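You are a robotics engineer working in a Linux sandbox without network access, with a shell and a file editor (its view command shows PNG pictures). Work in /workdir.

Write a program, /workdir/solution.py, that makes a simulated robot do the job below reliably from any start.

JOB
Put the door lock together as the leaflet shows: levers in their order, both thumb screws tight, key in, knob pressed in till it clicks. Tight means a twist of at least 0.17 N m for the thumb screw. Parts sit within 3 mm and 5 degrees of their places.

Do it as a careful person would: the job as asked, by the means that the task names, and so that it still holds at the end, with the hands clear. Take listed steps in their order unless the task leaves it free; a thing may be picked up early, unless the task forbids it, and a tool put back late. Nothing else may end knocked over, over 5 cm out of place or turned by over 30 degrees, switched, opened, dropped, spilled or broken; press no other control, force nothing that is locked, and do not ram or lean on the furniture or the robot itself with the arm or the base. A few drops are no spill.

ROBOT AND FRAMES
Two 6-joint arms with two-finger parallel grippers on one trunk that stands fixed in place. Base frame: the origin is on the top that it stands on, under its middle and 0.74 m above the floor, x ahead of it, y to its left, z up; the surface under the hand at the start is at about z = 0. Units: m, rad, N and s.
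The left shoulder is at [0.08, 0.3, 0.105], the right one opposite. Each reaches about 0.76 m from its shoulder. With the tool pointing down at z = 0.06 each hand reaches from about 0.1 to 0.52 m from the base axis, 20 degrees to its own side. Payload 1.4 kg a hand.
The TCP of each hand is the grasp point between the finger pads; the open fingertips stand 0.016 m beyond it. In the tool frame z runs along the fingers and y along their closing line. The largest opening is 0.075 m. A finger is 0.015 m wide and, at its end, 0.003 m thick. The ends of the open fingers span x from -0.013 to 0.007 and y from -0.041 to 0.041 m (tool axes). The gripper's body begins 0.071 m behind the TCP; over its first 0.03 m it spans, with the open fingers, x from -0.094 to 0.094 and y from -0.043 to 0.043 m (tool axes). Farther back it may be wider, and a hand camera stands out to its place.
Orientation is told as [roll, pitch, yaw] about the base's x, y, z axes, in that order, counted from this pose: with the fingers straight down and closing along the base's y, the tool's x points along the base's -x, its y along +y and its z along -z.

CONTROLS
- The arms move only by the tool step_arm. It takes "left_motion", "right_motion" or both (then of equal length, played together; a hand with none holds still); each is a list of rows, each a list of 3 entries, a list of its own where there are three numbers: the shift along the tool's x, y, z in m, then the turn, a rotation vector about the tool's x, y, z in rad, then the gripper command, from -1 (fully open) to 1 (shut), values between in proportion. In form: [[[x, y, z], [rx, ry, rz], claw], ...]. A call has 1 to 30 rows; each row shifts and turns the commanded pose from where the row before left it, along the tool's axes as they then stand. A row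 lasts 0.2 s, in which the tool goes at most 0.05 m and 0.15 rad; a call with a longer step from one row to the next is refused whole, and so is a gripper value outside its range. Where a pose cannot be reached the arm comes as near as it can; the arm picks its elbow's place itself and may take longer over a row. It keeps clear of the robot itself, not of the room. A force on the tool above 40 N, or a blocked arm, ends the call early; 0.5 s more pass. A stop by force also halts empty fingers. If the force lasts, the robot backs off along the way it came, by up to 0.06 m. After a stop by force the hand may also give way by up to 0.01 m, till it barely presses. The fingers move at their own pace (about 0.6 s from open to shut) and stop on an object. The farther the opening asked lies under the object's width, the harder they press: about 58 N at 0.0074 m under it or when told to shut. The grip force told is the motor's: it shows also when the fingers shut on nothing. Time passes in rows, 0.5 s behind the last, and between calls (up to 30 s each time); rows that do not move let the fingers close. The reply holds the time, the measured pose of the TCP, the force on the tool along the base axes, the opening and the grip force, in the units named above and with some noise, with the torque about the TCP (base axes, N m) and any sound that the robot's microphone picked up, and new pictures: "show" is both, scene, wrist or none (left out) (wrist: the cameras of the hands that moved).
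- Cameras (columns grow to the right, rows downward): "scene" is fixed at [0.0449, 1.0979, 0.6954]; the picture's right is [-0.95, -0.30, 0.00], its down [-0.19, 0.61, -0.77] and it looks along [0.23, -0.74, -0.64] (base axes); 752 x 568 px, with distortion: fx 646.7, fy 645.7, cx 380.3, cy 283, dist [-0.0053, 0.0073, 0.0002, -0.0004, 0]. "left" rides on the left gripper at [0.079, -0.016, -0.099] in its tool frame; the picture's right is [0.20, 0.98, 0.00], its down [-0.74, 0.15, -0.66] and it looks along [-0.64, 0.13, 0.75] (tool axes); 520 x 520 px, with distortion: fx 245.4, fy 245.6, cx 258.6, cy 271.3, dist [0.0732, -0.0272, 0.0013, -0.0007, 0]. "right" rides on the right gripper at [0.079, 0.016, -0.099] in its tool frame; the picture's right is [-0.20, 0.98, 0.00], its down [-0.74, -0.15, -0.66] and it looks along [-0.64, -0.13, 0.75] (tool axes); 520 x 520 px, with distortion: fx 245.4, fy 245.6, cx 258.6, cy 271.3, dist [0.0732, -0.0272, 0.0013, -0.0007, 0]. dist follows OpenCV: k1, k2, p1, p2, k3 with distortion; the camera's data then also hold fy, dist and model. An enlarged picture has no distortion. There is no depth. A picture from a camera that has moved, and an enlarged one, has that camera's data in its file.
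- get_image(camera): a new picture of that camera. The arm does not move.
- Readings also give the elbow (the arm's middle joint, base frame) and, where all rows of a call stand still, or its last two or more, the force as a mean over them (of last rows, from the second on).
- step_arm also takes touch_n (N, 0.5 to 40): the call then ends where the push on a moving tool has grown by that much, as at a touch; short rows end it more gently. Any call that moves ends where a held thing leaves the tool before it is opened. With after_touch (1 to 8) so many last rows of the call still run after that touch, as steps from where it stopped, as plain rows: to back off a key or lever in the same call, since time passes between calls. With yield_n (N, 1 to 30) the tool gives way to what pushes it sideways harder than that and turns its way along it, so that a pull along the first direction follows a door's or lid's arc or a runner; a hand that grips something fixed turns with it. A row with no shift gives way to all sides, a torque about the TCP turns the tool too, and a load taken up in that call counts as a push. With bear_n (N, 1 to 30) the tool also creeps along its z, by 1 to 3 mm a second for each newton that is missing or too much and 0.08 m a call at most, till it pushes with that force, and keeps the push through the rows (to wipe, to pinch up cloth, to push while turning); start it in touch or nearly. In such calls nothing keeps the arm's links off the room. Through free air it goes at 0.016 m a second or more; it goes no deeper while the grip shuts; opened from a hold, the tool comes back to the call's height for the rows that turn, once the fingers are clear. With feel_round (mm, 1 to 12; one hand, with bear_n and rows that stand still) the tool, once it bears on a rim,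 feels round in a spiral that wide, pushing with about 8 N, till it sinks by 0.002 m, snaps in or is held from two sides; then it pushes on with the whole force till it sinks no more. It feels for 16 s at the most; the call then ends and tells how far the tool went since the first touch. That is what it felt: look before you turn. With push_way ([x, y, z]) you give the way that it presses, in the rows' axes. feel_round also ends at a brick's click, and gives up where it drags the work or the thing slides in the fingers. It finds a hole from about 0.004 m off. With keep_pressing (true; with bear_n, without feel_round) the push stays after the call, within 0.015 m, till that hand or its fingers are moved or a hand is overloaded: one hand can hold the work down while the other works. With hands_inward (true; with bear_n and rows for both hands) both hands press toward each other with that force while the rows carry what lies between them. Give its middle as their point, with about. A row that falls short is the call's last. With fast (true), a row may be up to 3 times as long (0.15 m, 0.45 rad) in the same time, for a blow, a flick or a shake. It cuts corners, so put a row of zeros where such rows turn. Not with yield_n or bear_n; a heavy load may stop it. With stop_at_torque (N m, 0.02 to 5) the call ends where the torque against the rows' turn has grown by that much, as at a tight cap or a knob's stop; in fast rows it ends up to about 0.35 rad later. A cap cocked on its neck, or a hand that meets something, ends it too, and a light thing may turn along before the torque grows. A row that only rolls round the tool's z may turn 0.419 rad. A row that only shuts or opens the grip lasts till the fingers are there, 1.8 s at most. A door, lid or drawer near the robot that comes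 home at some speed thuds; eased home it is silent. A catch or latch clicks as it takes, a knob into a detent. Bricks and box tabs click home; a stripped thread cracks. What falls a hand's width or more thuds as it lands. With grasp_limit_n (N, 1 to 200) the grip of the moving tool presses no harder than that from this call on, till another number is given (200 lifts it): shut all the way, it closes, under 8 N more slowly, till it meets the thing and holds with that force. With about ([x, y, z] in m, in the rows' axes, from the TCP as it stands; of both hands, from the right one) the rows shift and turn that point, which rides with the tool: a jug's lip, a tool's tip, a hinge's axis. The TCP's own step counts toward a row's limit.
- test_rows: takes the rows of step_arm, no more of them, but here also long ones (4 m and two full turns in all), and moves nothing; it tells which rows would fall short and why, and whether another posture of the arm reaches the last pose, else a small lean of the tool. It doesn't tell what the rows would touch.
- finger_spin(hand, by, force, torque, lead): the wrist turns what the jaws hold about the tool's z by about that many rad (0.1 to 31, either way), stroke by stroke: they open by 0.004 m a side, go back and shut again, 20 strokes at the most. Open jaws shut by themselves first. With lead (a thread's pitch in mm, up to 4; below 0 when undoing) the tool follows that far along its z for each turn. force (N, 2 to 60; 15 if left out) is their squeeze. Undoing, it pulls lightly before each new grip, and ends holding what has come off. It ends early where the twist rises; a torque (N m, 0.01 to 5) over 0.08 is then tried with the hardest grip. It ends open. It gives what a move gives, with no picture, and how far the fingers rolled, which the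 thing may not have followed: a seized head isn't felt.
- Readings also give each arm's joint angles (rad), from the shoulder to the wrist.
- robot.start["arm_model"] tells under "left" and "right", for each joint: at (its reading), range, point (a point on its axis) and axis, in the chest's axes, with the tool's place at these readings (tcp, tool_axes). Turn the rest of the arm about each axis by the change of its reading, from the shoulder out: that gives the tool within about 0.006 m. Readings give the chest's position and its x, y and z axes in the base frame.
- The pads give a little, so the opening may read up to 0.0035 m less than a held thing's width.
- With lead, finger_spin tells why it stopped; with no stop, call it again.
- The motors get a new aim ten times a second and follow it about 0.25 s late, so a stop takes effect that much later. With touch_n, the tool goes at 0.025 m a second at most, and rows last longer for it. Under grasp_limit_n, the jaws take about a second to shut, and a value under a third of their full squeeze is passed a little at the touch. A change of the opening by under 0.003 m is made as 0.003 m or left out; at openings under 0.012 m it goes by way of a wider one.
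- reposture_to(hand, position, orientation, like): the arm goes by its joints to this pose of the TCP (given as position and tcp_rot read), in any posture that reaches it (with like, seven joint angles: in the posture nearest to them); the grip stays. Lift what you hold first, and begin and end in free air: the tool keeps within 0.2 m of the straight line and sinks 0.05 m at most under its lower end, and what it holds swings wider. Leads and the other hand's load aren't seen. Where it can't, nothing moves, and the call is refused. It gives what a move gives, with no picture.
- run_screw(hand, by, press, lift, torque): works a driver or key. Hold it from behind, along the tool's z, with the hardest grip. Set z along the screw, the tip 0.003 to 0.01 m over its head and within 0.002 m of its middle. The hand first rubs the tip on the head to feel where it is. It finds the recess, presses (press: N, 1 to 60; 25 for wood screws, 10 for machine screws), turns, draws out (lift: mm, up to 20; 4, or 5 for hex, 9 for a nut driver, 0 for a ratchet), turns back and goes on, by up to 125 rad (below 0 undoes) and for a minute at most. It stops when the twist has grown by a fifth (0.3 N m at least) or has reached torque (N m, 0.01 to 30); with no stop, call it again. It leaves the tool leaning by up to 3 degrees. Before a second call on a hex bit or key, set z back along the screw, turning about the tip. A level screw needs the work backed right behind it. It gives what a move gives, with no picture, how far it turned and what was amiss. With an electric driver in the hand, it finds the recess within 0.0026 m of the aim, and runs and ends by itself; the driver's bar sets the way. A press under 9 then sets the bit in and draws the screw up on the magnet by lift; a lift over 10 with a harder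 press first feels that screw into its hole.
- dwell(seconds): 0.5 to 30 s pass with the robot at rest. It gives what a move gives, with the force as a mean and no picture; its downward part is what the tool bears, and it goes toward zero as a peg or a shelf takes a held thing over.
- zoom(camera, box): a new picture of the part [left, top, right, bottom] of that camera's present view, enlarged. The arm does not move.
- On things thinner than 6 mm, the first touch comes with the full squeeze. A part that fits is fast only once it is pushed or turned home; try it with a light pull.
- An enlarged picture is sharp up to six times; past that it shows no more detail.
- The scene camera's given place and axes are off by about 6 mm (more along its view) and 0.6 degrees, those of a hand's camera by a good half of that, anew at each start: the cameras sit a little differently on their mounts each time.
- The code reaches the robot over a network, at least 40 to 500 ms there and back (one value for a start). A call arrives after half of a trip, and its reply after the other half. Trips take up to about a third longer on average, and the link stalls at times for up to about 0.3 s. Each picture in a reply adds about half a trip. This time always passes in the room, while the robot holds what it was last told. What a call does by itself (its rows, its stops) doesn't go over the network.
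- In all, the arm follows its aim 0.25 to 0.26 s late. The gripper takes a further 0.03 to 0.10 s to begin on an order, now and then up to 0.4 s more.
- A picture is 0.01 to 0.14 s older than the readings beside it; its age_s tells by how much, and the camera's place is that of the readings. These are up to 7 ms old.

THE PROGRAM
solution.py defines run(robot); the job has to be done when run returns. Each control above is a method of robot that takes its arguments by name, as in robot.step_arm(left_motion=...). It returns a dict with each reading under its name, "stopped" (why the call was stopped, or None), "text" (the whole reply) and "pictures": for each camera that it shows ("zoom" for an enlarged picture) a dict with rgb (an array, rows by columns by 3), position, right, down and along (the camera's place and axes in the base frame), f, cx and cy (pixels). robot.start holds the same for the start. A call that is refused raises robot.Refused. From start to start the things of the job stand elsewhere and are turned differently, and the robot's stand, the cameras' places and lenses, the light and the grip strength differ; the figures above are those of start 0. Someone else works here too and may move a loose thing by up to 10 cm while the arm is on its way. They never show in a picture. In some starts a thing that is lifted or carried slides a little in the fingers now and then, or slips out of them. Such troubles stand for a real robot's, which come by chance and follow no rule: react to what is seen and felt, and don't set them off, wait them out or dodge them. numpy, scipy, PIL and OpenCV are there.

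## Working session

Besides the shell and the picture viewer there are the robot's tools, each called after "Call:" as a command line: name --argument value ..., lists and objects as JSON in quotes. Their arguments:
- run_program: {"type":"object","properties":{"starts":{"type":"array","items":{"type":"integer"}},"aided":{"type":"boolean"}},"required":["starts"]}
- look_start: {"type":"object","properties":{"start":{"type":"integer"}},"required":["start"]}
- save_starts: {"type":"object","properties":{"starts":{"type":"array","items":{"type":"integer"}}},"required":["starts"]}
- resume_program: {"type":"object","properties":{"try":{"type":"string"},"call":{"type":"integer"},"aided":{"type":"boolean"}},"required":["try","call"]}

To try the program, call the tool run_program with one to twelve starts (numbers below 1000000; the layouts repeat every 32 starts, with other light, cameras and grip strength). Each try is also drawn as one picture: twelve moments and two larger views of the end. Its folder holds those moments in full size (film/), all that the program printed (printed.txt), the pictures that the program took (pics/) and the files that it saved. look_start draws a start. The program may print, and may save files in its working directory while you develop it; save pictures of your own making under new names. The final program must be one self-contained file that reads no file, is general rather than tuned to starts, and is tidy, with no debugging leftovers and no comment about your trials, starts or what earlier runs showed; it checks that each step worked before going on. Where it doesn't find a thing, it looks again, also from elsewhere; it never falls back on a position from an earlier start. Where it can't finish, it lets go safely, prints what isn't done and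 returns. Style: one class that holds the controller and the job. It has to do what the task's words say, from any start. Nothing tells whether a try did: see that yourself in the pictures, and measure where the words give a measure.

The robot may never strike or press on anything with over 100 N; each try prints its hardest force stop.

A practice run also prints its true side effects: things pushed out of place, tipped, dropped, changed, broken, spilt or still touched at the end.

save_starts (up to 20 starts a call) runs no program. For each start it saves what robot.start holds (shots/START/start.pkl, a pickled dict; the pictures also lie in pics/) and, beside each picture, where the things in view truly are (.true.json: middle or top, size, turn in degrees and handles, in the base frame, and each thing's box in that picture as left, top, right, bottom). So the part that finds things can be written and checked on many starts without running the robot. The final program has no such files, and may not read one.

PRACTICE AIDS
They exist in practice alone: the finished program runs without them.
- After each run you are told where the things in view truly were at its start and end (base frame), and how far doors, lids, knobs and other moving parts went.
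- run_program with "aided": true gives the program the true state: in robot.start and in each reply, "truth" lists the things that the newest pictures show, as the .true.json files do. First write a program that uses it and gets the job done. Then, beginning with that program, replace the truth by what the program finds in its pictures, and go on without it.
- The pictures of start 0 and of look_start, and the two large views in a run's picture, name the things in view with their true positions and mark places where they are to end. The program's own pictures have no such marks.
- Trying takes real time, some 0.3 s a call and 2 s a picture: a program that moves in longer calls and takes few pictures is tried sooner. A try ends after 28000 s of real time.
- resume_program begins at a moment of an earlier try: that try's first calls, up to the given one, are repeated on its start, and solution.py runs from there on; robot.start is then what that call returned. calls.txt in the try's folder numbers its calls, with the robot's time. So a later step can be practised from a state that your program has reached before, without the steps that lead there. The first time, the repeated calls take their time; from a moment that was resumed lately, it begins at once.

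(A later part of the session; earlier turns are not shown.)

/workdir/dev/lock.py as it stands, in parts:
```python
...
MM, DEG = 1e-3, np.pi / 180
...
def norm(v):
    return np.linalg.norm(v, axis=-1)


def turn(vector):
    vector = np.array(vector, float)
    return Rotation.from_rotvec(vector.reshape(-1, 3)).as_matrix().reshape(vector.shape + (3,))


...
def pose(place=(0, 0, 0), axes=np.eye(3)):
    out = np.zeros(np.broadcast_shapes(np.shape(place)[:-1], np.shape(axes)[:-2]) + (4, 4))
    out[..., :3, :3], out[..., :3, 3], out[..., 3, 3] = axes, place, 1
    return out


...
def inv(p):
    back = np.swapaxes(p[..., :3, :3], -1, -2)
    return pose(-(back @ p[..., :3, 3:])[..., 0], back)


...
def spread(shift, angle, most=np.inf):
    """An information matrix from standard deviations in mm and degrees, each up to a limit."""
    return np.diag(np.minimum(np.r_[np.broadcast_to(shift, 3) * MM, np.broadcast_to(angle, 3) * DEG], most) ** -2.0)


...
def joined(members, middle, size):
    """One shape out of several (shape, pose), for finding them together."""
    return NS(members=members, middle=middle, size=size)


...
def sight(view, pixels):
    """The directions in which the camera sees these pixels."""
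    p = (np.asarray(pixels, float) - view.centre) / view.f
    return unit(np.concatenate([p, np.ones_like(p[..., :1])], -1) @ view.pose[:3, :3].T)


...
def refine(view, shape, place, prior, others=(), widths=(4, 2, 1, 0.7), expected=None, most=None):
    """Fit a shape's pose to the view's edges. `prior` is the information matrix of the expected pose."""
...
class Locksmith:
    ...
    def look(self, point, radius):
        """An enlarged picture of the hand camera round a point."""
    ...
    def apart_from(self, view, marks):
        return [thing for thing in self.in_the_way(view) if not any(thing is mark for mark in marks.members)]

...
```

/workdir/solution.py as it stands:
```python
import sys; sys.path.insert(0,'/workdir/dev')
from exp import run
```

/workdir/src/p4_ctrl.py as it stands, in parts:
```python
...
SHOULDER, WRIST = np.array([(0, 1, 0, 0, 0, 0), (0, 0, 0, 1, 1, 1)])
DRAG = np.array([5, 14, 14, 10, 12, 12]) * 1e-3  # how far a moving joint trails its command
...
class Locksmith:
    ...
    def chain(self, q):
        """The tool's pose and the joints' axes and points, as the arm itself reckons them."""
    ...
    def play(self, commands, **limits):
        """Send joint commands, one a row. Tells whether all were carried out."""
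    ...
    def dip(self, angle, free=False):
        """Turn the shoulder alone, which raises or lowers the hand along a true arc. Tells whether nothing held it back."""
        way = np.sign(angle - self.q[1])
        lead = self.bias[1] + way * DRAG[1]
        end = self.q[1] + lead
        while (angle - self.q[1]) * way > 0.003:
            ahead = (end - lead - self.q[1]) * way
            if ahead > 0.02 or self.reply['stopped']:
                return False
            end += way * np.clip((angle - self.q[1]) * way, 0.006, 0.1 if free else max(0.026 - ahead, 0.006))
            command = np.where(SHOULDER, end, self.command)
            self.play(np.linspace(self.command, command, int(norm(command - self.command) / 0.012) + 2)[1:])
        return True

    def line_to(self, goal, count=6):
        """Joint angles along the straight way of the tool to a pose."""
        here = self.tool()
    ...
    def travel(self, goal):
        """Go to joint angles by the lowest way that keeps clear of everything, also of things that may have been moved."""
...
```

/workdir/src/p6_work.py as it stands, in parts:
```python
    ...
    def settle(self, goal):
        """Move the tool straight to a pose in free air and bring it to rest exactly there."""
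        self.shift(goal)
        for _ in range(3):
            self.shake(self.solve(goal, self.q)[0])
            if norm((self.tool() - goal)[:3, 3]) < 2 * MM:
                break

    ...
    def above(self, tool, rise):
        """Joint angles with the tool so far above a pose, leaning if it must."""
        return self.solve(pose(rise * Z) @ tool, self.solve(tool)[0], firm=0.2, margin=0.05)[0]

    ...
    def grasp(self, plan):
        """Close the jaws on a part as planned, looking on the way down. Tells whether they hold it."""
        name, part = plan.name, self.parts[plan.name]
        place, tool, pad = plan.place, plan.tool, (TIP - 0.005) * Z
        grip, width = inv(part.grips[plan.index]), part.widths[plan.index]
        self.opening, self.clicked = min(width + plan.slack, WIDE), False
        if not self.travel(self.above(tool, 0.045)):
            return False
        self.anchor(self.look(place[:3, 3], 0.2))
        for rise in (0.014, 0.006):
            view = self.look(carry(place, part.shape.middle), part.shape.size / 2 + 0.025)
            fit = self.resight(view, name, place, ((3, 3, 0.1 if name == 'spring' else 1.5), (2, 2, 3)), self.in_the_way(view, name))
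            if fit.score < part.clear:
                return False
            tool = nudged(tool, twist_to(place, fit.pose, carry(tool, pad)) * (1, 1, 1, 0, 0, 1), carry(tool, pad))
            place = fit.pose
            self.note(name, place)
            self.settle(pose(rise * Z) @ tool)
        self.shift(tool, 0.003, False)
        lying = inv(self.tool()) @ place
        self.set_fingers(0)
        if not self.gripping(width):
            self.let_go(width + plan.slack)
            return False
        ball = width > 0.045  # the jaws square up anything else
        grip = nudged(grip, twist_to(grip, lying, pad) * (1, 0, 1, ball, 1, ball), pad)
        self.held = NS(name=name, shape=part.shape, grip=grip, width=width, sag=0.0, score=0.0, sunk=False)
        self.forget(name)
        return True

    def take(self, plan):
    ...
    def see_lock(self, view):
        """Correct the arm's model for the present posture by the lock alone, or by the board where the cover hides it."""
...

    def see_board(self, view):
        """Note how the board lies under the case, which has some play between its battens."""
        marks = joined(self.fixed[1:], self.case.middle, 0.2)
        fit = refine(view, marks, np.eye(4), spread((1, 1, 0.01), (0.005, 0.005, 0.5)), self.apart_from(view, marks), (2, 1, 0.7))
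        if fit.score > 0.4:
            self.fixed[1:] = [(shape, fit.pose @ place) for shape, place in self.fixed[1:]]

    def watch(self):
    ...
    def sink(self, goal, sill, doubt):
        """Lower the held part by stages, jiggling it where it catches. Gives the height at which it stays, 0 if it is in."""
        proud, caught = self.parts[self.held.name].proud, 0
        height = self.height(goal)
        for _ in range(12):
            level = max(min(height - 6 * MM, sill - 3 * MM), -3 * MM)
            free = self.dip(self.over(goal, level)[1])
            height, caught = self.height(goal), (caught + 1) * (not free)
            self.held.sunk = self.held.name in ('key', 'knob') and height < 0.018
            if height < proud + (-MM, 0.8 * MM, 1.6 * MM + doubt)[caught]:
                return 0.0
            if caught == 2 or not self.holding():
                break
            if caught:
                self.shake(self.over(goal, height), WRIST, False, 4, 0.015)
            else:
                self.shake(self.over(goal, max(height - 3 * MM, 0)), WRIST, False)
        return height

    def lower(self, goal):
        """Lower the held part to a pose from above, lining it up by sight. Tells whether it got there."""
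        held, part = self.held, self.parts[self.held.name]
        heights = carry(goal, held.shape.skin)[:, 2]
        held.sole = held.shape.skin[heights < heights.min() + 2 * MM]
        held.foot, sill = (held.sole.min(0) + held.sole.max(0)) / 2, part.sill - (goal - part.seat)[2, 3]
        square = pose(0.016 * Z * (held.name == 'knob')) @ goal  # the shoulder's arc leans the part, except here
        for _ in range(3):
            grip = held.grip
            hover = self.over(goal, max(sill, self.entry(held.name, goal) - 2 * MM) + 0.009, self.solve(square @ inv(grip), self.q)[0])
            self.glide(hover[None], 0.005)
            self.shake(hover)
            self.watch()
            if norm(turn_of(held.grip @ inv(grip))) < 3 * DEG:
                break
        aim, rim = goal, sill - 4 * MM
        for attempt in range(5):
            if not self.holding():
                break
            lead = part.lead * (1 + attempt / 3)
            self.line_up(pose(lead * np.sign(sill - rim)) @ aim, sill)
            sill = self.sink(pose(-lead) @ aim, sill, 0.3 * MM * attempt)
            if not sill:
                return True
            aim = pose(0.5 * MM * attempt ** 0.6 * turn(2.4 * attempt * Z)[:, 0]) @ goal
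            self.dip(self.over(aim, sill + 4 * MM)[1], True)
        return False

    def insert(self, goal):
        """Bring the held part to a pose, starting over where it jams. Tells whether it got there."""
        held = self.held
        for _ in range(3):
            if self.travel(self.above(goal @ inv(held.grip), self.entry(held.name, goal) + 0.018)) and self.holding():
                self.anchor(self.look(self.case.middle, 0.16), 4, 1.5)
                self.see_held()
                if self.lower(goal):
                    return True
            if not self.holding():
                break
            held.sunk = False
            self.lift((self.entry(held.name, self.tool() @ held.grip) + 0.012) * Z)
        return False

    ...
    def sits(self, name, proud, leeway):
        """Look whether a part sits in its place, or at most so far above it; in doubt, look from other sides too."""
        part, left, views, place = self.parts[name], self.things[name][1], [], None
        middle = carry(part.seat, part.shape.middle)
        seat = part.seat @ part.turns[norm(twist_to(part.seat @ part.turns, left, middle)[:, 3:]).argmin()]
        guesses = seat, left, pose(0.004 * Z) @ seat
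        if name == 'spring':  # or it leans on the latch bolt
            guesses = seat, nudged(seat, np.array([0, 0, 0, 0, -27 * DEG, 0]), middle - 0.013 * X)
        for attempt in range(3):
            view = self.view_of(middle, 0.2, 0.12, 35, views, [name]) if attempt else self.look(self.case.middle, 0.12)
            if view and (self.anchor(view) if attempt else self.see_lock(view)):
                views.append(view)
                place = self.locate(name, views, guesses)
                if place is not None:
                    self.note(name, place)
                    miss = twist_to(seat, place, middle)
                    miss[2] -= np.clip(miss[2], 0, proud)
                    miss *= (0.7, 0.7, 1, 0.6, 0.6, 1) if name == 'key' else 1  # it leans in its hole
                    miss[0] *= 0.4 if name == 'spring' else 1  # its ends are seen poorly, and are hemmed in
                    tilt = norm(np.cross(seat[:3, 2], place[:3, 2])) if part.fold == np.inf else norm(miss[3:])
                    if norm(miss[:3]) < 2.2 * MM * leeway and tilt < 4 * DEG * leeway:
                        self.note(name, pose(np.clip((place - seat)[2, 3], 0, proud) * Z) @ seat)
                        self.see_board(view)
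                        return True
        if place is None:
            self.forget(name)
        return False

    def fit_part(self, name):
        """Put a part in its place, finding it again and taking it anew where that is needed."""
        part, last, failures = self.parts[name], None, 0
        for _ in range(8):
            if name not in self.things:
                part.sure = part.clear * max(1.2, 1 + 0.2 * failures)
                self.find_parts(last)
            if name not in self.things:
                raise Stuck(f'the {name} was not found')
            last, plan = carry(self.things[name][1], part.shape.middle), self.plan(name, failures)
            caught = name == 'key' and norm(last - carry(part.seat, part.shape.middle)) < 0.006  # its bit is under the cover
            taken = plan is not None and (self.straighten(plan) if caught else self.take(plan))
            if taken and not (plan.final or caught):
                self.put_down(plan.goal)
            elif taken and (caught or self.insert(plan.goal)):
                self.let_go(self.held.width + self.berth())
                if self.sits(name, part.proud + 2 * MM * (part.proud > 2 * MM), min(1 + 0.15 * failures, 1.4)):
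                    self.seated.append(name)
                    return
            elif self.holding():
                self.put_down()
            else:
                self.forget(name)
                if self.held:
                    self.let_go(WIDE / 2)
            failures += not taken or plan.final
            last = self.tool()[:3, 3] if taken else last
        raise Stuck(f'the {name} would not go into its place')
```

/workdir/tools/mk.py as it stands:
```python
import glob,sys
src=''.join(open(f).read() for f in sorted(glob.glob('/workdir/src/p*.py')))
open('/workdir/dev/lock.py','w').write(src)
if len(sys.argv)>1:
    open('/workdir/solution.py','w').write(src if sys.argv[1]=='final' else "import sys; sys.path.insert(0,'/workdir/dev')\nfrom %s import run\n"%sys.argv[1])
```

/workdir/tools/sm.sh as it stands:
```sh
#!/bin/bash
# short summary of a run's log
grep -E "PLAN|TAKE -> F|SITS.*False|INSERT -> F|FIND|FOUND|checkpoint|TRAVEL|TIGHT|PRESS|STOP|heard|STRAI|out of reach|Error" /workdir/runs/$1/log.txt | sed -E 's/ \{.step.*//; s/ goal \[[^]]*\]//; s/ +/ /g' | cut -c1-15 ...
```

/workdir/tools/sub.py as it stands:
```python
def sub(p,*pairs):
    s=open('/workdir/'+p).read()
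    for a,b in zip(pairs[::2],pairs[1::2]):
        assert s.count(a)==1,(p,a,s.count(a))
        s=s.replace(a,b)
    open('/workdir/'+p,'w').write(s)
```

```bash
cd /workdir && python - <<'E'
import sys; sys.path.insert(0,'tools')
from sub import sub
sub('src/p4_ctrl.py',
"""        way = np.sign(angle - self.q[1])
        lead = self.bias[1] + way * DRAG[1]
        end = self.q[1] + lead
""","""        start, way = self.q, np.sign(angle - self.q[1])
        lead = self.bias[1] + way * DRAG[1]
        end = self.q[1] + lead
""",
"""            self.play(np.linspace(self.command, command, int(norm(command - self.command) / 0.012) + 2)[1:])
        return True
""","""            self.play(np.linspace(self.command, command, int(norm(command - self.command) / 0.012) + 2)[1:])
            if (self.chain(self.q)[0] - self.chain(np.where(SHOULDER, self.q, start))[0])[2, 3] > 2 * MM and not free:
                return False  # a leaning wrist gives way instead
        return True
""")
sub('src/p6_work.py',
"level = max(min(height - 6 * MM, sill - 3 * MM), -3 * MM)","level = max(min(height - 6 * MM, sill - 3 * MM), proud - 3 * MM)",
"""    def lower(self, goal):
        \"\"\"Lower the held part to a pose from above, lining it up by sight. Tells whether it got there.\"\"\"
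""","""    def lower(self, goal, misses):
        \"\"\"Lower the held part to a pose from above, lining it up by sight. Tells whether it got there.
        Where it catches, it is tried on a spiral round the pose, which goes on after so many earlier misses.\"\"\"
""",
"""            aim = pose(0.5 * MM * attempt ** 0.6 * turn(2.4 * attempt * Z)[:, 0]) @ goal
""","""            aim = pose(0.5 * MM * (misses + attempt) ** 0.6 * turn(2.4 * (misses + attempt) * Z)[:, 0]) @ goal
""",
"""        for _ in range(3):
            if self.travel(self.above(goal @ inv(held.grip), self.entry""","""        for misses in (0, 4, 8):
            if self.travel(self.above(goal @ inv(held.grip), self.entry""",
"if self.lower(goal):","if self.lower(goal, misses):",
"""                    miss[2] -= np.clip(miss[2], 0, proud)
""","""                    miss[2] -= np.clip(miss[2], -2.5 * MM * (name == 'cover'), proud)  # the cover's rim is easily taken for the case's
""",
"""                        self.see_board(view)
                        return True
""","""                        return True
""",
"""                    self.seated.append(name)
                    return
""","""                    self.seated.append(name)
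                    self.see_board()
                    return
""",
"""    def see_board(self, view):
        \"\"\"Note how the board lies under the case, which has some play between its battens.\"\"\"
        marks = joined(self.fixed[1:], self.case.middle, 0.2)
        fit = refine(view, marks, np.eye(4), spread((1, 1, 0.01), (0.005, 0.005, 0.5)), self.apart_from(view, marks), (2, 1, 0.7))
        if fit.score > 0.4:
            self.fixed[1:] = [(shape, fit.pose @ place) for shape, place in self.fixed[1:]]
""","""    def see_board(self):
        \"\"\"Note how the board lies under the case, which has some play between its battens.\"\"\"
        view, marks = self.look(self.case.middle, 0.12), joined(self.fixed[1:], self.case.middle, 0.2)
        if self.see_lock(view):
            fit = refine(view, marks, np.eye(4), spread((1, 1, 0.01), (0.005, 0.005, 0.5)), self.apart_from(view, marks), (2, 1, 0.7))
            if fit.score > 0.4:
                self.fixed[1:] = [(shape, fit.pose @ place) for shape, place in self.fixed[1:]]
""")
E
python tools/mk.py exp; grep -h "locate" runs/03[2-5]*/log.txt >/dev/null; for r in runs/03[2-5]*; do echo $r; grep -B3 "SITS cover" $r/log.txt | grep locate | cut -c1-80; done; grep -E "TIGHTEN| g[3-6][0-9] |g15" runs/035_start81/log.txt | sed -n '/step 3[0-9]\|step 2[0-9]\|TIGHT/p' | awk '{for(i=1;i<=NF;i++) if($i ~ /^T-?[0-9]/ || $i=="TIGHTEN") printf "%s ", $i} END{print ""}'
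```

```text
runs/032_start10
runs/032_start4
  locate 648 1 [-0.   0.6  1.3] [-0.1  0.  -0.1]
runs/033_start10
  locate 602 1 [ 0.1 -0.  -1.5] [-0.4 -0.1 -0.1]
runs/033_start13
  locate 617 1 [-0.1 -1.6 -0.5] [-0.4 -0.2 -0.2]
runs/034_start17
runs/034_start20
  locate 1061 1 [-0.1 -0.  -1.7] [ 0.5 -0.3  0. ]
runs/035_start81
  locate 565 1 [0.5 0.  0.5] [-0.1 -0.3 -0.1]
runs/035_start94
  locate 567 2 [ 0.1 -0.  -3. ] [-0.1  0.1 -0. ]
  locate 624 3 [-0.2  0.1 -3.2] [0.1 0.5 0.5]
  locate 687 3 [ 0.1  0.1 -3. ] [0.3 0.5 0.1]
  locate 742 1 [ 0.2 -0.1 -0.1] [ 0.6 -0.2 -0. ]
T0.07 T0.03 T-0.04 T0.10 T0.10 T0.07 T0.08 T0.09 T0.07 T0.06 T0.13 T0.07 T0.08 T0.51 T0.45 TIGHTEN T0.10 T0.11 T0.08 T0.11 T0.11 T0.11 T0.06 T0.08 T0.09 T0.49 T0.40 TIGHTEN T0.05 T-0.04 
```

```bash
cd /workdir && head -5 runs/035_start81/calls.txt | cut -c1-200; ls runs/035_start81/pics | head -5; du -sh runs; df -h . | tail -1; head -40 view/summ.txt | cut -c1-220
```

```text
1 6.4 s step_arm
2 6.9 s zoom
3 7.8 s zoom
4 15.6 s step_arm
5 18.6 s step_arm
000_left.json
000_left.png
000_right.json
000_right.png
000_scene.json
4.4G	runs
/dev/vda        252G  5.9G   76G   8% /
0 L [0.3972, 0.2942, 0.1141] [-0.01, 0.012, 0.002] R [0.3983, -0.2944, 0.1216] cam [0.0449 1.0979 0.6954] 646.7 (568, 752, 3) 245.4 (520, 520, 3) [0.0001, -0.0001, 0.1051]
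1 L [0.1863, 0.6296, 0.1107] [0.003, 0.009, 0.016] R [0.3987, -0.2953, 0.1224] cam [-0.1407 -0.5605  0.7634] 717.0 (568, 752, 3) 245.4 (520, 520, 3) [-0.0001, -0.0001, 0.105]
2 L [0.1859, 0.6295, 0.109] [0.003, 0.011, 0.019] R [0.3982, -0.2949, 0.1216] cam [-0.0946 -0.2856  1.0382] 741.7 (568, 752, 3) 245.4 (520, 520, 3) [0.0002, 0.0001, 0.105]
3 L [0.3977, 0.2941, 0.1139] [-0.01, 0.01, 0.004] R [0.3986, -0.2944, 0.1219] cam [-0.5701  0.9983  1.0607] 750.6 (568, 752, 3) 245.4 (520, 520, 3) [0.0002, -0.0, 0.1049]
4 L [0.3976, 0.2942, 0.1144] [-0.011, 0.01, 0.003] R [0.3982, -0.2949, 0.1218] cam [-0.0382  1.3034  0.9327] 750.6 (568, 752, 3) 245.4 (520, 520, 3) [0.0001, -0.0, 0.105]
5 L [0.3979, 0.2934, 0.1145] [-0.012, 0.01, 0.004] R [0.3983, -0.2951, 0.122] cam [-0.0463  0.3959  1.1517] 580.9 (568, 752, 3) 245.4 (520, 520, 3) [-0.0001, 0.0, 0.105]
6 L [0.1862, 0.6296, 0.1018] [0.004, 0.009, 0.015] R [0.3978, -0.2945, 0.1212] cam [-0.163  -0.2437  1.0256] 743.2 (568, 752, 3) 245.4 (520, 520, 3) [-0.0, 0.0001, 0.105]
7 L [0.3977, 0.2943, 0.1095] [-0.014, 0.007, 0.005] R [0.3979, -0.2949, 0.1215] cam [-0.2283  1.207   0.9874] 750.6 (568, 752, 3) 245.4 (520, 520, 3) [-0.0001, 0.0002, 0.1049]
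8 L [0.3976, 0.2943, 0.1135] [-0.011, 0.011, 0.002] R [0.3982, -0.2946, 0.1218] cam [-0.5547  1.0547  0.9759] 750.6 (568, 752, 3) 245.4 (520, 520, 3) [0.0001, 0.0002, 0.105]
9 L [0.3978, 0.2941, 0.1148] [-0.012, 0.011, 0.005] R [0.3981, -0.2946, 0.1221] cam [-0.0266  0.9079  0.7996] 663.7 (568, 752, 3) 245.4 (520, 520, 3) [-0.0001, 0.0, 0.105]
10 L [0.3973, 0.2943, 0.1143] [-0.011, 0.014, 0.003] R [0.3986, -0.2952, 0.1217] cam [-0.073   1.2868  0.9531] 750.6 (568, 752, 3) 245.4 (520, 520, 3) [-0.0002, 0.0001, 0.1051]
11 L [0.1863, 0.63, 0.1088] [0.005, 0.009, 0.019] R [0.3977, -0.2942, 0.1221] cam [-0.0512 -0.4217  0.9707] 750.6 (568, 752, 3) 245.4 (520, 520, 3) [0.0, 0.0001, 0.105]
12 L [0.3977, 0.2945, 0.1137] [-0.01, 0.011, 0.005] R [0.3986, -0.2941, 0.1217] cam [-0.2272  0.7412  0.9529] 654.3 (568, 752, 3) 245.4 (520, 520, 3) [0.0001, 0.0002, 0.105]
13 L [0.3971, 0.2948, 0.1102] [-0.012, 0.01, 0.005] R [0.3984, -0.2938, 0.1217] cam [-0.0097  1.3911  0.8658] 750.6 (568, 752, 3) 245.4 (520, 520, 3) [-0.0, -0.0, 0.1051]
14 L [0.3971, 0.2944, 0.1149] [-0.012, 0.012, 0.003] R [0.3977, -0.2942, 0.1224] cam [0.0183 0.957  0.8238] 684.5 (568, 752, 3) 245.4 (520, 520, 3) [-0.0, 0.0001, 0.1051]
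15 L [0.3978, 0.2938, 0.1136] [-0.014, 0.012, 0.004] R [0.3984, -0.2945, 0.1218] cam [-0.0848  0.8795  0.8227] 661.6 (568, 752, 3) 245.4 (520, 520, 3) [-0.0001, -0.0001, 0.105]
16 L [0.3974, 0.2942, 0.1107] [-0.01, 0.014, 0.005] R [0.3991, -0.2948, 0.1213] cam [-0.3902  0.9264  1.1962] 750.6 (568, 752, 3) 245.4 (520, 520, 3) [0.0002, 0.0001, 0.105]
17 L [0.398, 0.2938, 0.1158] [-0.012, 0.01, 0.005] R [0.3981, -0.2949, 0.1231] cam [-0.0867 -0.4672  0.9002] 750.6 (568, 752, 3) 245.4 (520, 520, 3) [-0.0001, 0.0, 0.1049]
18 L [0.3974, 0.2944, 0.1145] [-0.01, 0.01, 0.005] R [0.3977, -0.2944, 0.1216] cam [-0.2814  1.2006  0.9942] 750.6 (568, 752, 3) 245.4 (520, 520, 3) [0.0, -0.0, 0.105]
19 L [0.3973, 0.2943, 0.1142] [-0.012, 0.012, 0.005] R [0.3983, -0.2953, 0.1217] cam [-0.2341  1.1071  1.0955] 750.6 (568, 752, 3) 245.4 (520, 520, 3) [-0.0, -0.0001, 0.105]
20 L [0.1863, 0.6292, 0.1099] [0.004, 0.009, 0.016] R [0.3976, -0.2944, 0.1223] cam [-0.2371 -0.5062  0.763 ] 750.6 (568, 752, 3) 245.4 (520, 520, 3) [-0.0001, 0.0002, 0.1051]
21 L [0.3978, 0.2938, 0.1147] [-0.01, 0.011, 0.005] R [0.3987, -0.2949, 0.1217] cam [-0.0759  1.0502  0.7205] 644.8 (568, 752, 3) 245.4 (520, 520, 3) [-0.0001, 0.0, 0.105]
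22 L [0.1865, 0.63, 0.1116] [0.004, 0.007, 0.016] R [0.3981, -0.2951, 0.124] cam [-0.0739 -0.4939  0.8292] 692.0 (568, 752, 3) 245.4 (520, 520, 3) [-0.0, -0.0001, 0.105]
23 L [0.3972, 0.2942, 0.1141] [-0.012, 0.014, 0.005] R [0.3984, -0.2948, 0.1219] cam [-0.5448  1.1195  0.9778] 750.6 (568, 752, 3) 245.4 (520, 520, 3) [-0.0001, 0.0002, 0.105]
24 L [0.3979, 0.2946, 0.1144] [-0.009, 0.013, 0.007] R [0.3977, -0.2943, 0.1222] cam [0.0629 0.9909 0.8224] 729.7 (568, 752, 3) 245.4 (520, 520, 3) [-0.0, 0.0, 0.105]
25 L [0.3975, 0.2939, 0.1079] [-0.01, 0.01, 0.005] R [0.3987, -0.2947, 0.1212] cam [0.0653 1.1084 0.7182] 648.0 (568, 752, 3) 245.4 (520, 520, 3) [0.0, 0.0001, 0.105]
26 L [0.3981, 0.2934, 0.1133] [-0.012, 0.009, 0.004] R [0.399, -0.2956, 0.1222] cam [-0.1583  1.0264  0.7541] 660.7 (568, 752, 3) 245.4 (520, 520, 3) [-0.0, 0.0001, 0.1049]
27 L [0.1859, 0.6291, 0.1093] [0.004, 0.01, 0.018] R [0.398, -0.2967, 0.1224] cam [-0.2456 -0.4807  0.7285] 710.0 (568, 752, 3) 245.4 (520, 520, 3) [0.0001, 0.0001, 0.1051]
28 L [0.3984, 0.294, 0.11] [-0.011, 0.009, 0.002] R [0.3986, -0.2946, 0.1221] cam [0.1336 0.9474 0.8458] 613.2 (568, 752, 3) 245.4 (520, 520, 3) [-0.0001, 0.0001, 0.105]
29 L [0.3974, 0.2943, 0.1206] [-0.011, 0.012, 0.005] R [0.3973, -0.2947, 0.1265] cam [-0.2376  1.333   1.4314] 750.6 (568, 752, 3) 245.4 (520, 520, 3) [-0.0, -0.0001, 0.1048]
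30 L [0.3982, 0.2943, 0.1142] [-0.011, 0.01, 0.002] R [0.3974, -0.2947, 0.1223] cam [-0.2338  0.7159  0.9719] 678.1 (568, 752, 3) 245.4 (520, 520, 3) [0.0001, 0.0001, 0.1049]
31 L [0.398, 0.2937, 0.1177] [-0.014, 0.012, 0.006] R [0.3985, -0.2946, 0.1243] cam [0.044  0.9953 0.8702] 656.7 (568, 752, 3) 245.4 (520, 520, 3) [0.0, -0.0002, 0.1051]
latch bolt 32
    0 [0.148, 0.466, 0.018] [0.135, 0.042, 0.019] -70.0 12 [0.0, 0.036]
    1 [0.205, 0.369, 0.018] [0.135, 0.042, 0.019] -96.0 27 [-0.004, 0.039]
    2 [0.465, 0.637, 0.022] [0.135, 0.042, 0.019] 95.0 0 [0.012, 0.031]
    3 [0.179, 0.366, 0.022] [0.135, 0.042, 0.019] -91.0 0 [0.012, 0.031]
    4 [0.435, 0.495, 0.022] [0.135, 0.042, 0.019] -90.0 0 [0.012, 0.031]
    5 [0.424, 0.49, 0.022] [0.135, 0.042, 0.019] -60.0 0 [0.012, 0.031]
    6 [0.441, 0.377, 0.022] [0.135, 0.042, 0.019] 75.0 0 [0.012, 0.031]
```

Call:
run_program --starts '[65,69]'

```text
start 65: the program ran to its end; ended at 2494 s after 1516 calls; force stops 1, the hardest at 40 N; side effects: none; picture: runs/036_start65/film.png
truly, at the start (base frame, m): latch bolt middle [0.205, 0.369, 0.018], turned -96.0 degrees; spindle follower middle [0.334, 0.375, 0.026], turned -168.0 degrees; coil spring middle [0.371, 0.543, 0.018], turned -99.0 degrees; dead bolt middle [0.511, 0.492, 0.022], turned 76.0 degrees; brass lock lever middle [0.36, 0.064, 0.023], turned -90.0 degrees; copper lock lever middle [0.25, 0.064, 0.023], turned -90.0 degrees; blued lock lever middle [0.305, 0.064, 0.023], turned -90.0 degrees; lock cover middle [0.475, 0.035, 0.03], turned -90.0 degrees; door key middle [0.255, 0.198, 0.05], turned -90.0 degrees; thumb screw middle [0.511, 0.389, 0.025], turned -157.0 degrees; thumb screw middle [0.451, 0.394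, 0.025], turned 104.0 degrees; door knob middle [0.357, 0.66, 0.02], turned -62.0 degrees; striped cloth middle [0.676, -0.116, 0.026], its own corners [[0.608, -0.107, 0.001], [0.671, -0.235, 0.001], [0.654, -0.209, 0.057], [0.703, 0.046, 0.001]], 18% lying open; lock case middle [0.38, 0.25, 0.026], turned -90.0 degrees; lock parts board middle [0.38, 0.25, 0.026], turned -90.0 degrees
truly, at the end (base frame, m): latch bolt middle [0.406, 0.226, 0.029], turned -90.0 degrees; spindle follower middle [0.406, 0.274, 0.03], turned -90.0 degrees; dead bolt middle [0.358, 0.223, 0.029], turned -90.0 degrees; lock cover middle [0.381, 0.249, 0.045], turned -90.0 degrees; door key middle [0.339, 0.256, 0.053], turned -91.0 degrees; thumb screw middle [0.379, 0.307, 0.043], turned 155.0 degrees; thumb screw middle [0.382, 0.197, 0.044], turned 74.0 degrees; door knob middle [0.407, 0.269, 0.059], turned -93.0 degrees; striped cloth middle [0.676, -0.116, 0.026], its own corners [[0.608, -0.107, 0.001], [0.671, -0.235, 0.001], [0.654, -0.209, 0.057], [0.703, 0.046, 0.001]], 18% lying open; lock case middle [0.381, 0.249, 0.026], turned -90.0 degrees; lock parts board middle [0.381, 0.25, 0.026], turned -90.0 degrees
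The lock is put together.
12 1516 6083

start 69: the program ran to its end; ended at 2181 s after 1072 calls; force stops 0; side effects: none; picture: runs/036_start69/film.png
truly, at the start (base frame, m): latch bolt middle [0.424, 0.49, 0.022], turned -60.0 degrees; spindle follower middle [0.237, 0.384, 0.026], turned 175.0 degrees; coil spring middle [0.21, 0.503, 0.018], turned 114.0 degrees; dead bolt middle [0.267, 0.478, 0.022], turned -101.0 degrees; brass lock lever middle [0.31, 0.064, 0.023], turned -90.0 degrees; blued lock lever middle [0.255, 0.064, 0.023], turned -90.0 degrees; lock cover middle [0.425, 0.035, 0.03], turned -90.0 degrees; door key middle [0.205, 0.198, 0.05], turned -90.0 degrees; thumb screw middle [0.245, 0.195, 0.025], turned -177.0 degrees; thumb screw middle [0.361, 0.371, 0.025], turned 13.0 degrees; door knob middle [0.37, 0.649, 0.024], turned 131.0 degrees; lock case middle [0.33, 0.25, 0.026], turned -90.0 degrees; lock parts board middle [0.33, 0.25, 0.026], turned -90.0 degrees; striped cloth middle [0.626, -0.116, 0.026], its own corners [[0.558, -0.107, 0.001], [0.621, -0.235, 0.001], [0.604, -0.209, 0.057], [0.653, 0.046, 0.001]], 18% lying open; door lock leaflet middle [0.6, 0.55, 0.133], turned -90.0 degrees
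truly, at the end (base frame, m): latch bolt middle [0.356, 0.226, 0.029], turned -90.0 degrees; dead bolt middle [0.308, 0.223, 0.029], turned -90.0 degrees; lock cover middle [0.33, 0.25, 0.045], turned -90.0 degrees; door key middle [0.289, 0.257, 0.053], turned -90.0 degrees; thumb screw middle [0.328, 0.308, 0.043], turned 91.0 degrees; thumb screw middle [0.332, 0.198, 0.044], turned -141.0 degrees; door knob middle [0.356, 0.27, 0.059], turned 179.0 degrees; lock case middle [0.33, 0.25, 0.026], turned -90.0 degrees; lock parts board middle [0.33, 0.25, 0.026], turned -90.0 degrees; striped cloth middle [0.626, -0.116, 0.026], its own corners [[0.558, -0.107, 0.001], [0.621, -0.235, 0.001], [0.604, -0.209, 0.057], [0.653, 0.046, 0.001]], 18% lying open; door lock leaflet middle [0.6, 0.55, 0.133], turned -90.0 degrees
The lock is put together.
12 1072 5082
```

```bash
cd /workdir
tools/sm.sh 036_start65; echo; tools/sm.sh 036_start69
```

```text
== checkpoint lock call 14 t 38 real 36
FIND all
FOUND; missing []
== checkpoint found call 108 t 312 real 492
PLAN latch bolt 0 final at [ -98.8 -176.8 17.6] tip [22.5 0. 3. ] w 7.6+14 lean 10/9 13s
== checkpoint latch bolt call 196 t 431 real 755
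PLAN follower 0 final at [-124.4 -49.9 32.1] tip [ 0. 0. 16.5] w 17.9+14 lean 0/0 3s
== checkpoint follower call 278 t 533 real 1026
PLAN spring 0 final at [-294.2 -9.7 18.4] tip [-1.8 0. -0.3] w 11.0+14 lean 7/9 8s
== checkpoint spring call 328 t 610 real 1182
PLAN dead bolt 0 STAGE at [-270.4 138.1 22.5] tip [33.1 0. 6.2] w 23.8+14 lean 18/18 6s
PLAN dead bolt 0 final at [-230.6 -58.6 24.7] tip [43.7 0.5 8.5] w 37.2+14 lean 9/9 1s
== checkpoint dead bolt call 437 t 782 real 1558
PLAN brass lever 0 final at [167.7 -20.1 24.6] tip [-18. 0. -1.5] w 22.0+14 lean 0/0 1s
== checkpoint brass lever call 485 t 845 real 1709
PLAN copper lever 0 final at [ 169.4 -130.2 22.8] tip [-18. 0. -1.5] w 22.0+14 lean 0/0 1s
== checkpoint copper lever call 572 t 950 real 2067
PLAN blue lever 0 final at [168. -75.3 24.2] tip [-18. 0. -1.5] w 22.0+14 lean 0/0 1s
== checkpoint blue lever call 617 t 1012 real 2184
PLAN cover 0 final at [193. 121. 33.6] tip [-19.4 25.9 5. ] w 29.6+14 lean 9/9 0s
== checkpoint cover call 670 t 1094 real 2359
PLAN first screw 0 final at [-140.3 131. 31.4] tip [ 0. 0. 14.] w 22.7+14 lean 1/0 2s
== checkpoint first screw call 717 t 1162 real 2500
PLAN second screw 0 final at [-144.1 71.3 30.1] tip [ 0. 0. 14.] w 22.7+14 lean 0/0 2s
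== checkpoint second screw call 764 t 1232 real 2633
TIGHTEN first screw True
== checkpoint tight first screw call 848 t 1516 real 3320
TIGHTEN second screw True
== checkpoint tight second screw call 926 t 1779 real 3945
PLAN key 0 final at [ 51.8 -125. 69.9] tip [ 0. 0. 54.] w 4.8+14 lean 3/0 0s
== checkpoint key call 987 t 1854 real 4111
PLAN knob 0 final at [-434.3 -38.5 19. ] tip [ 2.7 7.5 62.9] w 46.0+14 lean 28/63 4s
 [998] step 13 z23.7 F[ 0. -0.1 0.2] T0.03 gap60.1 g0 STOP stopped in row 3 (left hand): the force on the tool passed its limit at 40 N (the readings 
== checkpoint knob call 1501 t 2464 real 6052
 [1513] step 4 z115.1 F[-0.4 -0.2 16. ] T0.06 gap11.3 g0 heard: snap stops so far: 1, the hardest at 40 N
PRESS knob True

== checkpoint lock call 12 t 34 real 33
FIND all
FOUND; missing []
== checkpoint found call 97 t 314 real 499
PLAN latch bolt 0 final at [-223.2 105.4 19.6] tip [22. 0. 3.] w 7.6+14 lean 0/0 1s
== checkpoint latch bolt call 157 t 425 real 713
PLAN follower 0 final at [-133.3 -97.5 27.9] tip [ 0. 0. 12.] w 17.9+14 lean 1/0 4s
== checkpoint follower call 215 t 516 real 924
PLAN spring 0 final at [-255.4 -119.6 19. ] tip [-1.8 0. -0. ] w 11.0+14 lean 0/0 9s
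== checkpoint spring call 261 t 597 real 1114
PLAN dead bolt 0 final at [-187.6 -74.1 25.5] tip [43.7 0.5 8.5] w 37.2+14 lean 8/9 1s
== checkpoint dead bolt call 314 t 679 real 1299
PLAN brass lever 0 final at [168.4 -20.1 23.3] tip [-18. 0. -1.5] w 22.0+14 lean 0/0 1s
== checkpoint brass lever call 367 t 759 real 1509
PLAN copper lever 0 final at [ 169. -129.6 23.4] tip [-18. 0. -1.5] w 22.0+14 lean 0/0 1s
== checkpoint copper lever call 418 t 840 real 1714
PLAN blue lever 0 final at [168.9 -75.3 23.9] tip [-18. 0. -1.5] w 22.0+14 lean 0/0 1s
== checkpoint blue lever call 463 t 910 real 1873
PLAN cover 0 final at [193.3 121. 32.8] tip [-19.5 26.4 5. ] w 29.6+14 lean 9/9 0s
== checkpoint cover call 552 t 1049 real 2276
PLAN first screw 0 final at [ 55.4 -84.7 29.9] tip [ 0. 0. 14.] w 22.7+14 lean 1/0 3s
== checkpoint first screw call 682 t 1228 real 2908
PLAN second screw 0 final at [-121.3 31.1 30.1] tip [ 0. 0. 14.] w 22.7+14 lean 0/0 3s
== checkpoint second screw call 734 t 1318 real 3080
TIGHTEN first screw True
== checkpoint tight first screw call 817 t 1609 real 3918
TIGHTEN second screw True
== checkpoint tight second screw call 895 t 1885 real 4595
PLAN key 0 final at [ 50.7 -124.9 69.8] tip [ 0. 0. 54.] w 4.8+14 lean 4/0 0s
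== checkpoint key call 951 t 1966 real 4738
PLAN knob 0 STAGE at [-418.9 20.5 18.6] tip [ 9. 0. 67.] w 46.0+14 lean 2/17 5s
PLAN knob 0 final at [-313.9 -104.9 30.9] tip [-5.3 -0. 59.7] w 46.0+14 lean 37/36 1s
== checkpoint knob call 1055 t 2148 real 5029
 [1069] step 4 z114.8 F[ 0.3 0.7 19. ] T-0.02 gap12.4 g0 heard: snap
PRESS knob True
```

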